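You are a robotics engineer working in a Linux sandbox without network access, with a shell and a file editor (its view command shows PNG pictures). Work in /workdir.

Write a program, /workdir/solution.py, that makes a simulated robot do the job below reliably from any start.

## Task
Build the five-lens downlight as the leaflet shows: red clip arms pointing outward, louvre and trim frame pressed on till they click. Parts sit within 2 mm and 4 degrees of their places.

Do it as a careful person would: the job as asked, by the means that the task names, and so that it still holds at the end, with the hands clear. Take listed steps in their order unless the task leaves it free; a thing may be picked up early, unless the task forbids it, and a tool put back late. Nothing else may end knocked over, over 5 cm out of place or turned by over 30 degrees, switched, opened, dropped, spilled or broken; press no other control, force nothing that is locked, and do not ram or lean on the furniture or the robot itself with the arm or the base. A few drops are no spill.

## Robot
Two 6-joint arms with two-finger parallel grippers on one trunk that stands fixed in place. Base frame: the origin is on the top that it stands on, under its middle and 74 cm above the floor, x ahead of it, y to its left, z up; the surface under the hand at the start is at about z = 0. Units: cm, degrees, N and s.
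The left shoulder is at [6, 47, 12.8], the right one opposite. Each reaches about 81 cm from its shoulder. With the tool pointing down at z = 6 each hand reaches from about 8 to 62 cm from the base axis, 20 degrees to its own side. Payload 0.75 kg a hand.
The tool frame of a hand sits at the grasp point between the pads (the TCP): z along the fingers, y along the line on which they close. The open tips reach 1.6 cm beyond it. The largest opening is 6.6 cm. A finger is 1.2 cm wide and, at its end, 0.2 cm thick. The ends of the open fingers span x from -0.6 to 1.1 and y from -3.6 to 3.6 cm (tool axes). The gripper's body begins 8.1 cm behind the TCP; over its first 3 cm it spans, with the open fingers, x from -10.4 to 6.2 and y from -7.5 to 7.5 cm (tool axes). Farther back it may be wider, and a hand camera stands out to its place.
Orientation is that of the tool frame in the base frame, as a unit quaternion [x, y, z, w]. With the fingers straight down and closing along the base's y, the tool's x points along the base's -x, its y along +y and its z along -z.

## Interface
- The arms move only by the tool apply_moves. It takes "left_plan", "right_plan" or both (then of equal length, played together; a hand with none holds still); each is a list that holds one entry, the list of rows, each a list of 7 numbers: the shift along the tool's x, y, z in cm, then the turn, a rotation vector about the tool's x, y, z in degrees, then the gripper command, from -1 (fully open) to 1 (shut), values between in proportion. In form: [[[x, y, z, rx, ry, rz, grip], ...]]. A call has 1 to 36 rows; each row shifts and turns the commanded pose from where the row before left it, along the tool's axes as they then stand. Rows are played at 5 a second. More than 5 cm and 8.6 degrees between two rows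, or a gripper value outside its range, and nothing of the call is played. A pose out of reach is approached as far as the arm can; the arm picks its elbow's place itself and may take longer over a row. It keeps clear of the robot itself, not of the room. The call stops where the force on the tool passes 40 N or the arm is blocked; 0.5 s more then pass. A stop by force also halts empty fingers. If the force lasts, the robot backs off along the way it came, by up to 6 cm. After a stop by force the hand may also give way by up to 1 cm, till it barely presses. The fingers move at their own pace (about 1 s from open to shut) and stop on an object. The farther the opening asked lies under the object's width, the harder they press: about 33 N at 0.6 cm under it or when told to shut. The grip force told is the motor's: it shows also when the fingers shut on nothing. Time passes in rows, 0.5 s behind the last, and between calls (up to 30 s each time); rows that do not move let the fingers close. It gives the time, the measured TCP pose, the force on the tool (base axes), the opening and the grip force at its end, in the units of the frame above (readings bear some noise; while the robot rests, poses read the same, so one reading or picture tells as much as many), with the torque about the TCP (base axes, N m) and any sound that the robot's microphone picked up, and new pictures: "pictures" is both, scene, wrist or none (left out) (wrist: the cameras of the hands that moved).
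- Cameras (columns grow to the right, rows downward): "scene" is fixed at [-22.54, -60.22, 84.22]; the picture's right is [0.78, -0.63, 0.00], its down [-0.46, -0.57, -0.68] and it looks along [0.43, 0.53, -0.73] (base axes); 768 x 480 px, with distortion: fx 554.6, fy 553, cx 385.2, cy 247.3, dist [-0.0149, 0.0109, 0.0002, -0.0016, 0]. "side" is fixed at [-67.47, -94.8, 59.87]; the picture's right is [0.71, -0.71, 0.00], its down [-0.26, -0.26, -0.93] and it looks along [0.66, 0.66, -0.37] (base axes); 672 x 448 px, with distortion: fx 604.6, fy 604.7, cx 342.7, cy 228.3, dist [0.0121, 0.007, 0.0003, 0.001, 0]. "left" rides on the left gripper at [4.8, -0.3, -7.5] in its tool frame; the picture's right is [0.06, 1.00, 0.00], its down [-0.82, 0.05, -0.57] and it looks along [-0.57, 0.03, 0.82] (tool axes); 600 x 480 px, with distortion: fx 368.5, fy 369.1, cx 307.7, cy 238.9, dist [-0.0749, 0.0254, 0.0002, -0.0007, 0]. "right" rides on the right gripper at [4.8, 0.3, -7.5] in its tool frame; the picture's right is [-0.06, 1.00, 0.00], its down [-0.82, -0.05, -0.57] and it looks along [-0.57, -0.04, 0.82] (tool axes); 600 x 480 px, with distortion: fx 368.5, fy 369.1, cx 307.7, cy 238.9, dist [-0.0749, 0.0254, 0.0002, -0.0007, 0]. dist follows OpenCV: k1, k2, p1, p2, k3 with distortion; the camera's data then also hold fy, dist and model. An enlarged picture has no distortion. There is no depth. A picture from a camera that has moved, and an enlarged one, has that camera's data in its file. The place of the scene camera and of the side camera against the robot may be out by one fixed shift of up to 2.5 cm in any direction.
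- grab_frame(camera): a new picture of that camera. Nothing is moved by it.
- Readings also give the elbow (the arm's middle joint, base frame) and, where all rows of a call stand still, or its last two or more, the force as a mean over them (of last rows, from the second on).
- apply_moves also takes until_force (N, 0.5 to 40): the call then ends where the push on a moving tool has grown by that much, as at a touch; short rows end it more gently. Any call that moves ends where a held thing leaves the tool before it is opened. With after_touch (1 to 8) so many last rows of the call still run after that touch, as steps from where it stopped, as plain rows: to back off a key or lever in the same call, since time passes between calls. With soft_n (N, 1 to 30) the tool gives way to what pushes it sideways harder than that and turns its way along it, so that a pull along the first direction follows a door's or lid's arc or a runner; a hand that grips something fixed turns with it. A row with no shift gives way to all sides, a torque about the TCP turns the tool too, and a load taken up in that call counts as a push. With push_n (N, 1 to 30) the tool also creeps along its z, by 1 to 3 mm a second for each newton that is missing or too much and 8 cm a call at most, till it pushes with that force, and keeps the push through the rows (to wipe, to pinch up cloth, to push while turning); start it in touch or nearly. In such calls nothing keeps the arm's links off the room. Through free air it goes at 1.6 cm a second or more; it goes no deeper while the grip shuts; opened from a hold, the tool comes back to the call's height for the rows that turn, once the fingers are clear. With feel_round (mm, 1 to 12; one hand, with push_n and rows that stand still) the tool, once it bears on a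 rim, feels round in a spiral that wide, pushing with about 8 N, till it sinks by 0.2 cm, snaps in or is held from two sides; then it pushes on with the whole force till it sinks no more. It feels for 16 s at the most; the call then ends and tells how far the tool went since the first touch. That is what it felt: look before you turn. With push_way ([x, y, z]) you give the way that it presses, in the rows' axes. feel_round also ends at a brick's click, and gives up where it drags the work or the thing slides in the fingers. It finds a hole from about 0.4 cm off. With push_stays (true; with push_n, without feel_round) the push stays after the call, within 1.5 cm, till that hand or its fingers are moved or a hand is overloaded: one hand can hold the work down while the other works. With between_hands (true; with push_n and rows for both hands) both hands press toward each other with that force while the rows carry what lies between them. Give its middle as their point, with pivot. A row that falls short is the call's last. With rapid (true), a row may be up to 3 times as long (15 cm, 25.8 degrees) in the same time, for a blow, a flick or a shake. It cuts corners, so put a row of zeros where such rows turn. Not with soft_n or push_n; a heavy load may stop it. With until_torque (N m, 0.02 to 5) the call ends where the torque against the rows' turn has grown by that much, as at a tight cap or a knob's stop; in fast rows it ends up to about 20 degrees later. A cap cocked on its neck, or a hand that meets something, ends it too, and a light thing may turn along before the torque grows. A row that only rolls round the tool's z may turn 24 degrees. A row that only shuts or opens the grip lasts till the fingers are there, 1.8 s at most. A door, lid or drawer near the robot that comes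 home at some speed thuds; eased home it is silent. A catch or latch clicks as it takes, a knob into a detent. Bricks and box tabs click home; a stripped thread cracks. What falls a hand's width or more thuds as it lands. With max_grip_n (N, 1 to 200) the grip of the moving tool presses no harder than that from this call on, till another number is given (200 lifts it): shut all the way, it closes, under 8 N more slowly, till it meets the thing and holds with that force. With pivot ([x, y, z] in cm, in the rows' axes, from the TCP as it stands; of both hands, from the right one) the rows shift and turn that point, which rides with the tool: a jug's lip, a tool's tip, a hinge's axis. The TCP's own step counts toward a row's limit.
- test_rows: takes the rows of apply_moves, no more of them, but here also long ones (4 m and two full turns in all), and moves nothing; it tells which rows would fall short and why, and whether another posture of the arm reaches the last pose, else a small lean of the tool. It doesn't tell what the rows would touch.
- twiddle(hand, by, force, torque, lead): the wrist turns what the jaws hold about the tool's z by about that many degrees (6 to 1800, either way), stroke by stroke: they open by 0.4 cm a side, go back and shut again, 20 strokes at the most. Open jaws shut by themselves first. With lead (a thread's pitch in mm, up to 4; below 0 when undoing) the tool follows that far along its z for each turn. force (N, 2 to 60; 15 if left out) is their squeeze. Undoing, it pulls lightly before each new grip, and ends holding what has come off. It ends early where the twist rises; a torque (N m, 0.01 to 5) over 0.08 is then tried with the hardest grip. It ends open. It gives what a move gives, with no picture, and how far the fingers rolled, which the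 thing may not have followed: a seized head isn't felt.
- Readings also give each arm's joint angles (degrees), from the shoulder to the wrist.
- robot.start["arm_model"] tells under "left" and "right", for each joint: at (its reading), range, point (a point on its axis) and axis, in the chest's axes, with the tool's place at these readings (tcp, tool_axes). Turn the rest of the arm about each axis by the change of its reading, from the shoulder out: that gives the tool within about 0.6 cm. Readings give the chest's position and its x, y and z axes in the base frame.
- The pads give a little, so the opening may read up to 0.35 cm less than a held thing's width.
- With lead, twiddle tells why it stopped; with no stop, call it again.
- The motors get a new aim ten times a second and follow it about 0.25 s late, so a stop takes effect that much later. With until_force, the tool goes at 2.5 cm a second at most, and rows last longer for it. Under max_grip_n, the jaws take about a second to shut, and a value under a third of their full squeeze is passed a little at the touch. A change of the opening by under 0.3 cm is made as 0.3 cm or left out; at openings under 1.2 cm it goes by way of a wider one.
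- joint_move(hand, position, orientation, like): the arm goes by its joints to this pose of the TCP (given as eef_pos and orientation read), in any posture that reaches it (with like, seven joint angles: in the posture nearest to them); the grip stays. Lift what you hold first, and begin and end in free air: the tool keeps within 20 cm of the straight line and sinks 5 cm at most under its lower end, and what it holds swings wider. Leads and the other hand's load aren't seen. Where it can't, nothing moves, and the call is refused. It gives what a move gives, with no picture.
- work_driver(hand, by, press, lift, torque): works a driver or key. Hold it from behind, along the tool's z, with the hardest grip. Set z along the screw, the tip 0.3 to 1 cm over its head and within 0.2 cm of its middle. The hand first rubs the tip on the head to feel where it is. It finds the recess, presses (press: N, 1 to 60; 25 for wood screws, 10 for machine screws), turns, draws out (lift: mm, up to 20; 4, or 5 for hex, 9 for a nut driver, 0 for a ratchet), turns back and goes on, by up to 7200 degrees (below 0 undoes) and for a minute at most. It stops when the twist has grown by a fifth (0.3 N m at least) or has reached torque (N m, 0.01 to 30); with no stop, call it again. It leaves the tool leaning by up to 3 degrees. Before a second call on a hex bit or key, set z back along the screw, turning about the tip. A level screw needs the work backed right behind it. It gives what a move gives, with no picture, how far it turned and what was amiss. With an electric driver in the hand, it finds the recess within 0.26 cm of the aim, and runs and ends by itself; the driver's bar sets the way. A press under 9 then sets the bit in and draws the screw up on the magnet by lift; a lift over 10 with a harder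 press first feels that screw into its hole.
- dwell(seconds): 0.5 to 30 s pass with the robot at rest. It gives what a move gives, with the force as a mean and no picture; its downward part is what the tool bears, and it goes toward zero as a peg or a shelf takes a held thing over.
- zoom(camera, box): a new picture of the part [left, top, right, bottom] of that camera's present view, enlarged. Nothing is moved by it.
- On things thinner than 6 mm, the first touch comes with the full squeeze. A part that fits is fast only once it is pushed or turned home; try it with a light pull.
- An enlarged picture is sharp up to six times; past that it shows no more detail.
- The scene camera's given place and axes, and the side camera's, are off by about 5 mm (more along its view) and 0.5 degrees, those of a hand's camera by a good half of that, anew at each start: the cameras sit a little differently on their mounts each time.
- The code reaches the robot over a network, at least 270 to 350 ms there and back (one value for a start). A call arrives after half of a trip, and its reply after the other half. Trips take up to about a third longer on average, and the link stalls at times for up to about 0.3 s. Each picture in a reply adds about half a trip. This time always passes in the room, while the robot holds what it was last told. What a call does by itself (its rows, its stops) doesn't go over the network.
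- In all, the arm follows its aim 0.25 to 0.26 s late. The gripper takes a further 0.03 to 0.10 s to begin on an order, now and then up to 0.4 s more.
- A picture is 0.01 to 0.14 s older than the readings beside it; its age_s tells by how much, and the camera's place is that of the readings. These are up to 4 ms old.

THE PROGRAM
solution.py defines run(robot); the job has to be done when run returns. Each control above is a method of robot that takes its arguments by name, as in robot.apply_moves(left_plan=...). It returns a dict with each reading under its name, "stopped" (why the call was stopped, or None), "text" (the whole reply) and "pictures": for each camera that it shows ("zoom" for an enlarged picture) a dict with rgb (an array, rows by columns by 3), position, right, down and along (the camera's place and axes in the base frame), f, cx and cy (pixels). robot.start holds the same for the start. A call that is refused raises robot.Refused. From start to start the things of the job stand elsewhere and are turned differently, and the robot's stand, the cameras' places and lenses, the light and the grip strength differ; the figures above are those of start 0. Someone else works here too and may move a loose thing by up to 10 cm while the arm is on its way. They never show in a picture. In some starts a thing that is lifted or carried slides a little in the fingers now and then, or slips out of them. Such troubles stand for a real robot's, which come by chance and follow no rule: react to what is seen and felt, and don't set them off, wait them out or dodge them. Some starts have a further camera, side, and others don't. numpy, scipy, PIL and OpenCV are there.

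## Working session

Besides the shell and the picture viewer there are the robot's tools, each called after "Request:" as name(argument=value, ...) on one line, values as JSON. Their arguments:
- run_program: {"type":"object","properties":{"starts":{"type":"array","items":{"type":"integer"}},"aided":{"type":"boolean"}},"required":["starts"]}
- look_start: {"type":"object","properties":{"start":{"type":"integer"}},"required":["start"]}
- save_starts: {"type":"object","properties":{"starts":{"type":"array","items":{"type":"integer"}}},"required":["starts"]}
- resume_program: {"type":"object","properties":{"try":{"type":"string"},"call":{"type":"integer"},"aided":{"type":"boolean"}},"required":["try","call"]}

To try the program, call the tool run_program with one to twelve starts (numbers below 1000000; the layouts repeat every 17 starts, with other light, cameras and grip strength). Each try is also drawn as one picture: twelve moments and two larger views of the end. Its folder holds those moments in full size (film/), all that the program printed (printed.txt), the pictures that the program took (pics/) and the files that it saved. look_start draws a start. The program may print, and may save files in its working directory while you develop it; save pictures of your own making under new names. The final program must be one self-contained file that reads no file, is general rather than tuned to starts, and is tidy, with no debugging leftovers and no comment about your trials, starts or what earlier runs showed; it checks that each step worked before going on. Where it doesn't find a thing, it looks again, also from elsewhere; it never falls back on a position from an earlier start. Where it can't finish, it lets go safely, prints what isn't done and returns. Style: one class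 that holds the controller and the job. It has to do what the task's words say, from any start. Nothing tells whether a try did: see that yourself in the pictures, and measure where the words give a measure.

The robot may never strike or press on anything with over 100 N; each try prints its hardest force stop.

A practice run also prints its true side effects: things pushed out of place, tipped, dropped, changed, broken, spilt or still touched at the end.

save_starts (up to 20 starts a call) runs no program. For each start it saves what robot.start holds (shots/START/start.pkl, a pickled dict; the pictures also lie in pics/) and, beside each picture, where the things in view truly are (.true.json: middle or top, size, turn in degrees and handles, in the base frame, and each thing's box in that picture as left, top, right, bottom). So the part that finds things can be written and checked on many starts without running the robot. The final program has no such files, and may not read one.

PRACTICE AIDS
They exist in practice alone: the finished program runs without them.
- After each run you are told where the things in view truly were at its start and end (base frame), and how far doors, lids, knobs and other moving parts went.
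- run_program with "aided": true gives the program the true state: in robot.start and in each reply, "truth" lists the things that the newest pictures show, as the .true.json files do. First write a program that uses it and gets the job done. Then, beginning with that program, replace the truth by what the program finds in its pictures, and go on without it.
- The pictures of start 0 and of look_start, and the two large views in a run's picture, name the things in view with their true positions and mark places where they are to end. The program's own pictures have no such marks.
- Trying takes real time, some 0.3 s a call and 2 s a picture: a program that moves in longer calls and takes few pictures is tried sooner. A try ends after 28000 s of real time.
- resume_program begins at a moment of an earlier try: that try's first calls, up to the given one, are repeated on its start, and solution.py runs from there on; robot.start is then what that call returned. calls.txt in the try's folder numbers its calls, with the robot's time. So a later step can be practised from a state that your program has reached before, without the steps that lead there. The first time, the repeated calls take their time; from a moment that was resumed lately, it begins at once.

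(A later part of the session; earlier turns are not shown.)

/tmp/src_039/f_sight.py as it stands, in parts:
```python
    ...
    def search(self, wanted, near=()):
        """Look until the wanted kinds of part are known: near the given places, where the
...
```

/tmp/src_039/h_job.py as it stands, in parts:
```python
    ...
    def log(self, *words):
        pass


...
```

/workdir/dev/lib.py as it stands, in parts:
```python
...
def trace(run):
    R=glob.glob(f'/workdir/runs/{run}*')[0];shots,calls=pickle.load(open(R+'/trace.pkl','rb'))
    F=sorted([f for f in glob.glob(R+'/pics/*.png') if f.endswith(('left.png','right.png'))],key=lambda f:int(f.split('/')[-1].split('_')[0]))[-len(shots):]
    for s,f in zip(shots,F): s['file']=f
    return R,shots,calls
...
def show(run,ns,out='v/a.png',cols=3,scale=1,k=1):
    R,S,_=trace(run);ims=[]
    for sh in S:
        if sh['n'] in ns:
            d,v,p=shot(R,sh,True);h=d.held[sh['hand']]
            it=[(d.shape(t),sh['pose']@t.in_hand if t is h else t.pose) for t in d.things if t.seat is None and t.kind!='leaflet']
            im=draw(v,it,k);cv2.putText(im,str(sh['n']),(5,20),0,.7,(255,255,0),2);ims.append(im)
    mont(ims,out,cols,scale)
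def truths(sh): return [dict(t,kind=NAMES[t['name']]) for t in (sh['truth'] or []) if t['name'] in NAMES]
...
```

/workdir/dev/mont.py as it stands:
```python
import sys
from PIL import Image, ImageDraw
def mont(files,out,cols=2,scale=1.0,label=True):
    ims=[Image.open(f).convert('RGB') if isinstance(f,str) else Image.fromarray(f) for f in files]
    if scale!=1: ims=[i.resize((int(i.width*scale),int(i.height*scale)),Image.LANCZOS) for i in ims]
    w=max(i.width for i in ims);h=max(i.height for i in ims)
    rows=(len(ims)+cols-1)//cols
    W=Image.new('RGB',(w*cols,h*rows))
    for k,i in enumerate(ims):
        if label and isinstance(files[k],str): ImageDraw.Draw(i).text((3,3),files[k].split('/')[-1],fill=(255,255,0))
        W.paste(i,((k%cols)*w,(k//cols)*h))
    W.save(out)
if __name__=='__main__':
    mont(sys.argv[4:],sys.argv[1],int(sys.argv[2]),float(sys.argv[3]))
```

```bash
cd /workdir; awk '$1>=425 && $1<=876' runs/039_start102/log.txt | grep -v "refit\|hold\|wedged\|grasp\|track lens" | cut -c1-130; cat > /tmp/q.py <<'E'
exec(open('dev/lib.py').read())
R,S,C=trace('039_start102')
print([s['n'] for s in S if 690<s['n']<880])
for sh in S:
    if sh['n'] in (431,702,745,817,875): print(sh['n'],sh['hand'],[(t['kind'],t['centre'],t['yaw'],t['tilt']) for t in truths(sh) if t['kind'] in('body','board','carrier','lens')])
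show('039_start102',[700,702,713,721,765,817],cols=3)
E
python3 /tmp/q.py
```

```text
425 856s lowered [ 0.33  0.1   0.27 -0.3  -2.58 -0.24]
431 868s inspect 0.53
431 868s judge carrier 0.88 0.98 [ 0.   -0.02  0.   -0.65 -0.06  0.03]
431 868s == add lens
431 868s fetch lens right -0.5 [35.08 -4.29 -0.1 ]
471 931s in hand [ 0.45 -0.01  0.66 -0.02 -0.5   0.  ] 2.21
485 959s fetch lens right -0.4 [30.98 -3.09 -0.08]
506 994s in hand [-0.02 -0.    0.67  0.01  0.13  0.  ] 2.24
509 999s   track body 0.6 [-0.02  0.16  0.13  0.18  0.25  0.25]
511 1002s   track body 0.47 [ 0.01 -0.22 -0.12 -3.96 -0.39 -0.03]
514 1007s   track body 0.51 [ 0.05  0.37 -0.01  7.33 -0.1  -0.6 ]
514 1007s two sides [ 0.05  0.37 -0.01  7.33 -0.1  -0.6 ]
523 1019s entry [-0.11 -0.08 -1.5  -0.11  0.05  0.13]
529 1027s lowered [ 0.02 -0.01  0.52 -0.05 -0.26 -0.04]
535 1039s inspect 0.56
535 1039s judge lens 0.73 1.0 [-0.01 -0.04 -0.03  0.18  0.01  0.  ]
535 1039s == add lens
535 1039s fetch lens left 0.4 [32.96 24.93 -0.12]
540 1050s   track body 0.56 [-0.31 -0.51 -0.06  3.    2.24 -2.53]
563 1085s in hand [ 0.2  -0.01  0.56  0.01 -0.75  0.  ] 2.21
566 1091s   track body 0.61 [ 0.3  -0.23 -0.04  1.09 -3.61  1.23]
568 1094s   track body 0.64 [-0.01 -0.01  0.02 -0.32  0.13  0.52]
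570 1098s   track body 0.63 [-0.18 -0.19 -0.03 -3.97  0.43 -0.27]
570 1098s two sides [-0.18 -0.19 -0.03 -3.97  0.43 -0.27]
576 1106s entry [-0.11  0.01 -1.47 -0.08  0.07  0.04]
580 1111s lowered [ 0.02  0.03  0.64  0.04 -0.12 -0.11]
586 1122s inspect 0.46
586 1122s judge lens 0.82 1.0 [-0.09  0.02 -0.03  0.01 -0.08  0.  ]
586 1122s == add lens
586 1122s fetch lens left 3.8 [13.9  16.95  0.39]
610 1162s in hand [ 0.07  0.    0.39 -0.    9.11  0.  ] 2.21
613 1170s   track body 0.69 [-0.27 -0.04  0.21 -0.35 -0.89  2.04]
615 1173s   track body 0.65 [ 0.03 -0.07  0.04 -0.33 -0.12  0.42]
617 1176s   track body 0.59 [ 0.13  0.03  0.12  0.88  0.51 -0.47]
617 1176s two sides [ 0.13  0.03  0.12  0.88  0.51 -0.47]
623 1185s entry [-0.14 -0.07 -1.4   0.04 -0.19 -0.08]
627 1190s lowered [-0.02 -0.06  0.7  -0.22 -0.25  0.02]
633 1201s inspect 0.45
633 1201s judge lens 0.68 1.0 [-0.03 -0.01 -0.02 -0.06 -0.02  0.  ]
633 1201s == add lens
633 1201s fetch lens left 4.1 [ 9.3  16.    0.03]
655 1234s in hand [  0.26  -0.     0.79   0.   -20.59  -0.  ] 2.21
658 1241s   track body 0.54 [ 0.46 -0.07 -0.   -0.32 -3.03 -0.48]
660 1244s   track body 0.51 [-0.1  -0.02 -0.19 -0.26 -2.15  0.61]
662 1248s   track body 0.6 [ 0.01 -0.   -0.23 -0.18  0.26 -0.08]
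662 1248s two sides [ 0.01 -0.   -0.23 -0.18  0.26 -0.08]
666 1253s entry [ 0.08 -0.02 -1.46  0.14 -0.08 -0.09]
670 1258s lowered [-0.06 -0.04  0.61  0.18  0.07 -0.06]
676 1271s inspect 0.48
676 1271s judge lens 0.57 1.0 [-0.04 -0.07  0.08  0.07  0.06 -0.  ]
676 1271s == add lens
676 1271s fetch lens left 13.0 [ 7.32 22.17  0.58]
695 1301s in hand [  0.18  -0.     0.64   0.   -20.55  -0.  ] 2.21
698 1306s   track body 0.47 [-0.26  0.08 -0.14 -0.13  1.41 -1.84]
700 1309s   track body 0.46 [ 0.01 -0.01 -0.03  0.69  0.12  0.25]
702 1313s   track body 0.48 [ 0.16  0.    0.03  0.31 -0.05  0.22]
702 1313s two sides [ 0.16  0.    0.03  0.31 -0.05  0.22]
713 1327s entry [-0.19  0.08 -1.56  0.38 -0.02 -0.16]
721 1337s lowered [ 0.06 -0.04  1.22 -0.25 -0.32  0.43]
722 1340s SETBACK the lens did not go in
723 1341s == add lens
723 1341s in hand [  0.18  -0.     0.64   0.01 -20.54  -0.  ] 2.21
726 1345s   track body 0.44 [-0.07  0.04 -0.03 -0.42 -0.42 -0.79]
728 1348s   track body 0.4 [ 0.02 -0.   -0.    0.81  0.23  0.72]
730 1351s   track body 0.49 [ 0.12 -0.01  0.06  0.2   0.66  0.14]
730 1351s two sides [ 0.12 -0.01  0.06  0.2   0.66  0.14]
738 1362s entry [-0.03  0.02 -1.38  0.11 -0.07 -0.13]
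745 1370s lowered [ 0.05 -0.1   1.21  0.04 -0.33 -0.09]
746 1373s SETBACK the lens did not go in
747 1374s == add lens
747 1374s in hand [  0.18  -0.01   0.64   0.01 -20.54  -0.  ] 2.21
750 1378s   track body 0.42 [-0.07  0.15 -0.14  0.46 -1.87 -1.05]
752 1381s   track body 0.4 [ 0.03  0.1   0.02  1.45  0.12 -0.32]
754 1384s   track body 0.47 [ 0.13 -0.24  0.04 -0.5   1.42  1.91]
754 1384s two sides [ 0.13 -0.24  0.04 -0.5   1.42  1.91]
759 1391s entry [ 0.    0.07 -1.44  0.27 -0.14  0.08]
765 1399s lowered [ 0.03 -0.02  1.44  0.24 -0.39 -0.07]
766 1401s SETBACK the lens did not go in
767 1403s == add lens
767 1403s in hand [  0.18  -0.01   0.64   0.01 -20.54   0.  ] 2.21
780 1430s fetch lens right 0.2 [34.11 -2.89  0.17]
785 1444s   track body 0.51 [-0.14  0.67  0.82 -2.36  0.51 -0.78]
809 1479s in hand [ 0.14  0.    0.53 -0.01 -0.22 -0.  ] 2.21
812 1484s   track body 0.52 [ 0.26  0.24 -0.18 -1.6  -3.28  0.49]
814 1487s   track body 0.44 [ 0.01 -0.05 -0.18 -1.    1.34  0.23]
817 1492s   track body 0.34 [ 0.12  0.22 -0.09  3.14 -0.93  2.72]
817 1492s SETBACK the body is not where it was
844 1557s == add lens
844 1557s in hand [ 0.13 -0.01  0.54  0.01 -0.23 -0.  ] 2.21
849 1571s   track body 0.54 [-0.09  0.53  0.3  -1.58  0.09 -0.81]
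852 1578s   track body 0.41 [ 0.28  0.06  0.23 -2.98  1.09  0.59]
854 1580s   track body 0.43 [-0.04 -0.11 -0.08  0.15  0.58 -0.49]
857 1585s   track body 0.43 [-0.46  0.25 -0.04  4.79  4.93  0.84]
857 1585s two sides [-0.46  0.25 -0.04  4.79  4.93  0.84]
864 1594s entry [-0.07 -0.05 -1.36 -0.39 -0.16  0.13]
869 1601s lowered [-0.1  -0.03  0.56 -0.52  0.11 -0.18]
875 1612s inspect 0.76
875 1612s judge lens 0.73 1.0 [-0.03  0.03 -0.04 -0.17 -0.01  0.  ]
875 1612s judge lens 0.74 0.66 [-0.04  0.   -0.03  0.09  0.01  0.  ]
875 1612s judge lens 0.76 0.95 [ 0.02 -0.01 -0.04  0.11  0.03  0.  ]
875 1612s judge lens 0.74 1.0 [-0.02  0.03 -0.04 -0.14 -0.03  0.  ]
875 1612s judge lens 0.73 1.0 [-0.04 -0.03 -0.04  0.13  0.02  0.  ]
875 1612s == add clip
875 1612s fetch clip left 0.7 [31.47 13.68  1.8 ]
[695, 698, 700, 702, 713, 721, 726, 728, 730, 738, 745, 750, 752, 754, 759, 765, 770, 785, 788, 796, 800, 809, 812, 814, 817, 821, 824, 827, 830, 835, 838, 841, 844, 849, 852, 854, 857, 864, 869, 875]
431 right [('body', [28.2, 2.4, 1.4], 31.0, 0), ('board', [28.0, 2.4, 2.0], 31.0, 0), ('carrier', [27.8, 2.2, 3.1], 31.0, 3), ('lens', [33.3, 24.7, 0.8], -153.0, 0), ('lens', [7.9, 21.8, 0.8], -21.0, 0), ('lens', [14.9, 16.2, 1.4], 179.0, 0), ('lens', [9.2, 16.6, 0.8], -97.0, 0), ('lens', [35.4, -5.0, 0.8], -3.0, 0)]
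702 left [('body', [28.2, 2.4, 1.4], 31.0, 0), ('board', [28.1, 2.4, 2.0], 31.0, 0), ('carrier', [28.0, 2.3, 3.1], 31.0, 3), ('lens', [28.0, 2.3, 3.5], 119.0, 3), ('lens', [21.4, 2.9, 6.3], 11.0, 1), ('lens', [32.6, 5.1, 3.2], -24.0, 3), ('lens', [30.3, 3.7, 3.3], 113.0, 3), ('lens', [25.7, 0.9, 3.7], -16.0, 3)]
745 left [('body', [28.2, 2.3, 1.4], 31.0, 0), ('board', [28.0, 2.4, 1.9], 31.0, 0), ('carrier', [27.8, 2.2, 3.0], 31.0, 3), ('lens', [27.9, 2.2, 3.5], 119.0, 3), ('lens', [23.4, -0.4, 4.5], 11.0, 2), ('lens', [32.5, 5.0, 3.2], -25.0, 3), ('lens', [30.2, 3.6, 3.3], 113.0, 3), ('lens', [25.5, 0.8, 3.7], -16.0, 3)]
817 right [('body', [28.2, 2.3, 1.4], 31.0, 0), ('board', [28.0, 2.4, 2.0], 31.0, 0), ('carrier', [27.8, 2.2, 3.1], 31.0, 3), ('lens', [27.9, 2.2, 3.5], 119.0, 3), ('lens', [21.1, 2.8, 6.4], 72.0, 4), ('lens', [32.5, 5.0, 3.2], -24.0, 3), ('lens', [30.2, 3.6, 3.3], 113.0, 3), ('lens', [25.5, 0.8, 3.7], -16.0, 3)]
875 right [('body', [28.2, 2.3, 1.4], 31.0, 0), ('board', [28.0, 2.4, 2.0], 31.0, 0), ('carrier', [28.2, 2.4, 2.7], 31.0, 0), ('lens', [28.1, 2.4, 3.1], 112.0, 0), ('lens', [23.5, -0.4, 3.1], 76.0, 0), ('lens', [32.8, 5.1, 3.1], -24.0, 0), ('lens', [30.4, 3.8, 3.1], 76.0, 0), ('lens', [25.9, 1.0, 3.1], -32.0, 0)]
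```

View /workdir/v/a.png

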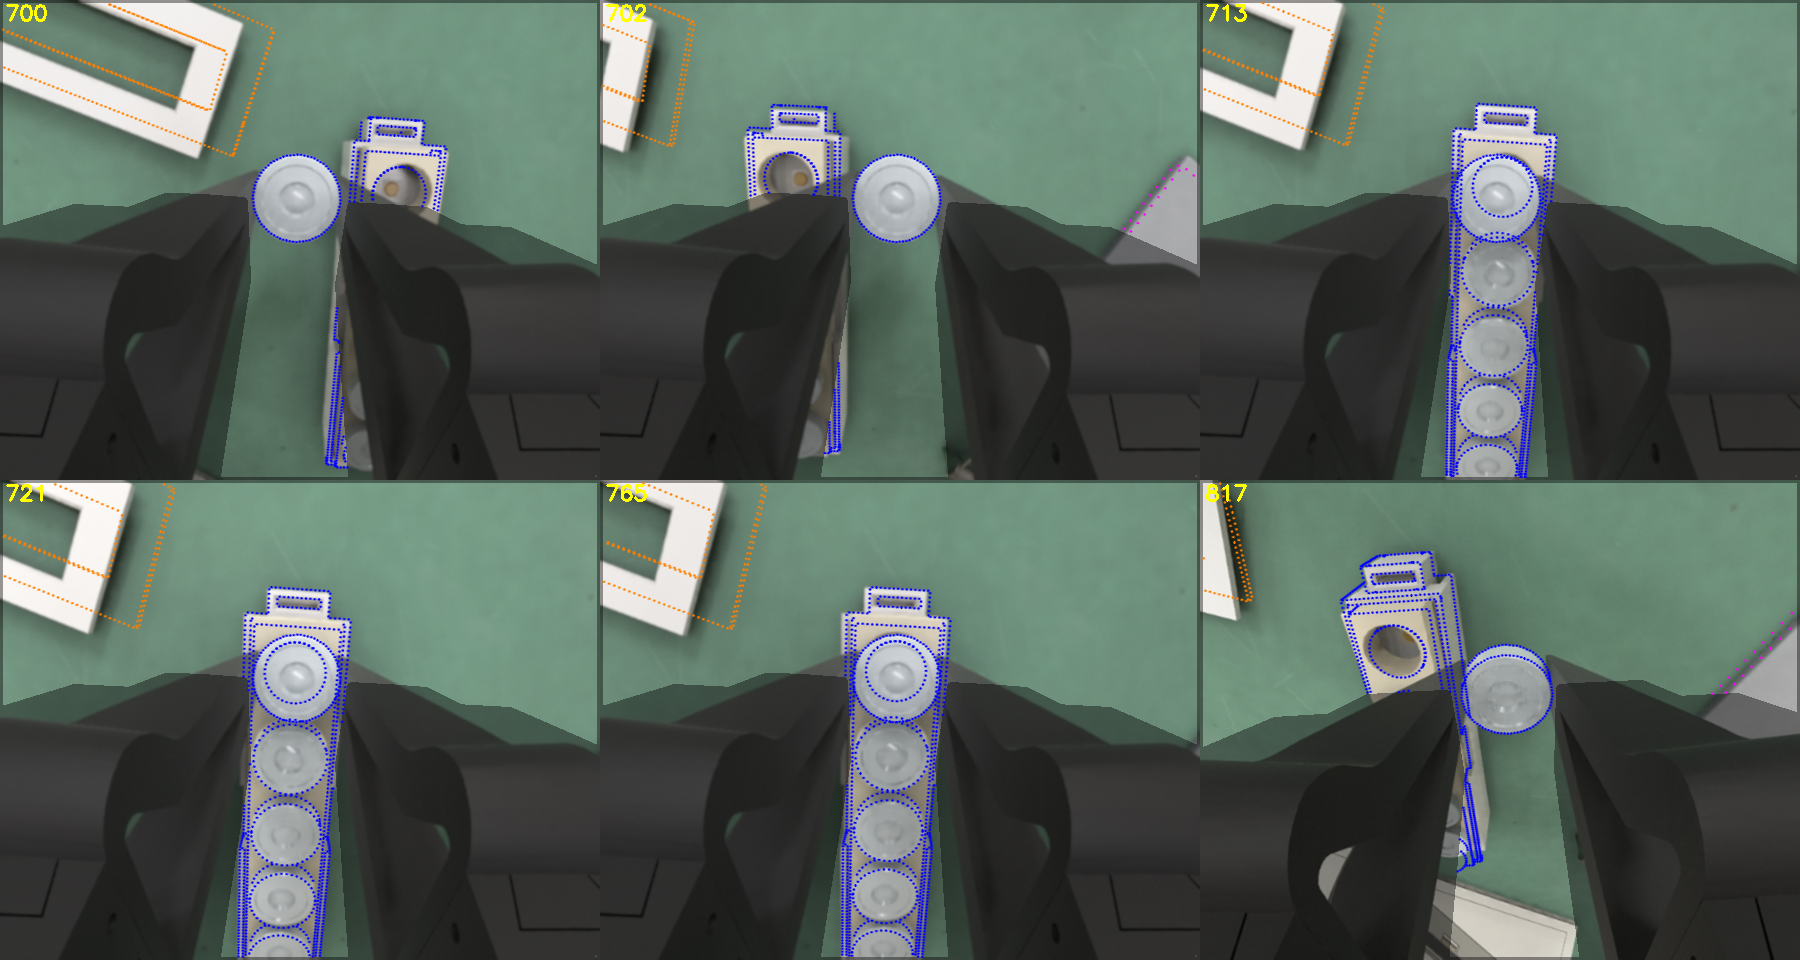

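```bash
cd /workdir; cat dev/t_insp.py | head -40; python3 - <<'E'
import glob,re,numpy as np
np.set_printoptions(precision=2,suppress=True,linewidth=170)
D={}
for f in sorted(glob.glob('runs/03[2379]_*/log.txt')):
    L=open(f).read().split('\n');k=None
    for i,l in enumerate(L):
        m=re.search(r'== add (\w+)',l)
        if m:k=m[1]
        m=re.search(r'lowered \[(.*)\]',l)
        if m: D.setdefault(k,[]).append((np.array(m[1].split(),float),'SETBACK' in L[i+1],f[5:-8],l.split()[0]))
for k in('board','carrier','louvre','trim'):
    print(k,len(D[k]))
    for e,s,f,n in sorted(D[k],key=lambda x:-(x[0][2]+.12*abs(x[0][4])))[:12]: print('  ',e,round(e[2]+.12*abs(e[4]),2),s,f,n)
    print('   xy',np.sort([np.hypot(*e[:2]) for e,s,*_ in D[k]])[-8:])
E
```

```text
exec(open('/workdir/dev/lib.py').read())
import re
ims=[]
for run in sys.argv[1:]:
    R,S,C=trace(run);ns=[int(l.split()[0]) for l in open(R+'/log.txt') if 'inspect lens' in l or 'inspect clip' in l]
    for i,sh in enumerate(S):
        if sh['n'] not in ns: continue
        d,v,p=shot(R,sh);B=[t for t in truths(sh) if t['kind']=='body'][0]
        seats=[t.seat for t in d.things if t.kind=='lens' and t.seat is not None]
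        new=min((t for t in d.things if t.kind=='lens' and t.seat is None),key=lambda t:norm((t.pose-d.body.pose)[:2,3]),default=None)
        whole=d.product
        if new and norm((new.pose-d.body.pose)[:2,3])<6.5:
            s=min(SEATS['lens'],key=lambda s:norm((d.body.pose@s-new.pose)[:2,3]));seats.append(s);whole=joined(whole,'lens',s)
        b=locate(v,whole,variants(v,d.body.pose,(-2,0,2),(-.03,0,.03)),15);o=[]
        base=joined(joined(shape_of('body'),'board',SEATS['board'][0]),'carrier',SEATS['carrier'][0])
        t0=time.time()
        for s in seats:
            oth=[(base,b.pose)]+[(shape_of('lens'),b.pose@q) for q in seats if q is not s and norm(q[:3,3]-s[:3,3])<3]
            f=fit(v,shape_of('lens'),b.pose@s,oth,reaches=(4,3,2,2),spread=(.1,.5))
            G=[b.pose@s@shift(z=1.4)@turn(Z,a)@shift(-.3)@turn(Y,40)@shift(z=-.8) for a in range(0,360,30)]
            g=locate(v,shape_of('lens'),G,3,oth,keep=4,reaches=(3,2,2),spread=(.1,4))
            tt=min((t for t in truths(sh) if t['kind']=='lens'),key=lambda t:norm(np.subtract(t['centre'],(b.pose@s)[:3,3])))
            e=seen_from(b.pose@s,f.pose)
            o.append('%s%.2f/%.2f e%.2f'%('**' if tt['tilt']>5 else '',f.support,g.support,norm(e[:2])))
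            if tt['tilt']>5 or len(ims)<10 and len(seats)==2: ims+=[diag(v,shape_of('lens'),f.pose,oth,size=260),diag(v,shape_of('lens'),g.pose,oth,size=260)]
        print(run[-2:],sh['n'],'%.2f'%b.support,' | '.join(o),'%.1fs'%(time.time()-t0))
mont(ims,'v/a.png',6,1)
board 53
   [-0.08  0.09  0.52  0.08  5.08  0.05] 1.13 True 039_start100 81
   [-0.06  0.1   0.73 -0.34  3.23  0.26] 1.12 True 032_start60 174
   [-0.17 -0.05  0.54  0.15  4.36 -0.12] 1.06 True 037_start94 202
   [ 0.03 -0.02  1.   -0.43 -0.39  0.11] 1.05 True 032_start65 161
   [-0.05  0.06  0.98 -1.16 -0.15 -0.01] 1.0 True 032_start65 133
   [ 0.35  0.03  0.59  0.18 -3.2   0.16] 0.97 True 032_start61 184
   [-0.03  0.08  0.96 -0.   -0.04 -0.22] 0.96 True 032_start65 183
   [-0.04  0.07  0.93  0.23  0.27 -0.06] 0.96 True 032_start65 242
   [-0.06  0.05  0.93 -0.47 -0.09 -0.  ] 0.94 True 032_start65 293
   [ 0.01  0.08  0.93  0.11 -0.05  0.3 ] 0.94 True 032_start65 321
   [ 0.13  0.06  0.56  0.05 -2.88  0.06] 0.91 False 039_start103 119
   [-0.08  0.02  0.7  -0.11 -1.35 -0.14] 0.86 False 037_start86 120
   xy [0.19 0.2  0.2  0.21 0.21 0.25 0.25 0.35]
carrier 44
   [-0.13 -0.    0.43 -0.41  4.51  0.02] 0.97 True 039_start96 172
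   [ 0.14  0.03  0.35  0.28 -3.69 -0.09] 0.79 True 037_start90 171
   [ 0.12  0.08  0.31  0.68 -3.71 -0.17] 0.76 False 039_start83 138
   [ 0.12  0.    0.36  0.92 -3.27  0.09] 0.75 False 032_start66 134
   [ 0.33  0.1   0.27 -0.3  -2.58 -0.24] 0.58 False 039_start102 425
   [-0.04  0.06  0.02  0.51  1.74  0.2 ] 0.23 False 037_start84 243
   [ 0.05  0.06  0.14 -0.49  0.68  0.18] 0.22 False 039_start98 168
   [-0.1  -0.    0.09 -0.66  0.95  0.17] 0.2 False 037_start91 253
   [-0.11  0.04 -0.02  0.06  1.67 -0.12] 0.18 False 039_start96 195
   [ 0.03  0.05 -0.06  0.43  1.75 -0.  ] 0.15 False 033_start72 235
   [-0.    0.05 -0.    0.08 -1.07 -0.17] 0.13 False 032_start64 204
   [-0.09  0.05 -0.06 -0.13  1.51 -0.05] 0.12 False 033_start79 179
   xy [0.15 0.15 0.15 0.16 0.17 0.17 0.18 0.34]
louvre 40
   [ 0.15 -0.06  0.7   0.16 -0.34 -0.05] 0.74 False 033_start74 704
   [ 0.03  0.07  0.25  0.3  -1.8   0.07] 0.47 False 039_start83 679
   [ 0.14  0.04  0.28  0.67 -1.24  0.05] 0.43 False 037_start90 773
   [ 0.11  0.01  0.3  -0.23 -0.67  0.02] 0.38 False 039_start95 704
   [ 0.1   0.    0.31 -0.46 -0.56  0.23] 0.38 False 039_start97 699
   [-0.06  0.06  0.36  0.14 -0.09 -0.02] 0.37 False 033_start76 841
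   [ 0.02 -0.03  0.35 -0.22 -0.02  0.2 ] 0.35 False 039_start98 633
   [ 0.02  0.08  0.29  0.46 -0.48  0.01] 0.35 False 039_start102 1123
   [-0.09  0.02  0.34  0.62  0.05 -0.07] 0.35 False 039_start103 675
   [ 0.02 -0.08  0.33 -0.23 -0.03  0.06] 0.33 False 037_start88 677
   [ 0.09  0.12  0.29  0.73 -0.22 -0.04] 0.32 False 032_start68 827
   [0.1  0.07 0.3  0.48 0.04 0.05] 0.3 False 037_start92 667
   xy [0.12 0.13 0.13 0.13 0.15 0.15 0.15 0.16]
trim 41
   [ 0.03 -0.14  0.95 -1.05  0.34  0.1 ] 0.99 True 037_start83 785
   [-0.08  0.12  0.17  0.44  0.57 -0.17] 0.24 False 039_start105 772
   [0.01 0.02 0.17 0.06 0.52 0.14] 0.23 False 033_start79 813
   [-0.07  0.07  0.17 -0.05  0.47 -0.12] 0.23 False 033_start69 751
   [-0.01 -0.05  0.17 -0.39  0.44 -0.  ] 0.22 False 037_start93 910
   [ 0.11  0.    0.18 -0.29  0.34 -0.06] 0.22 False 033_start78 828
   [-0.01  0.12  0.18  0.2   0.32  0.08] 0.22 False 039_start83 732
   [-0.02  0.06  0.13 -0.06  0.65 -0.01] 0.21 False 033_start80 829
   [-0.03 -0.01  0.15 -0.25  0.45  0.11] 0.2 False 033_start81 905
   [ 0.01 -0.03  0.15 -0.08  0.45  0.15] 0.2 False 037_start90 836
   [-0.08 -0.01  0.14 -0.47  0.53 -0.06] 0.2 False 037_start84 839
   [-0.06  0.04  0.11 -0.18  0.78  0.29] 0.2 False 039_start95 792
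   xy [0.1  0.1  0.1  0.11 0.12 0.14 0.14 0.14]
```

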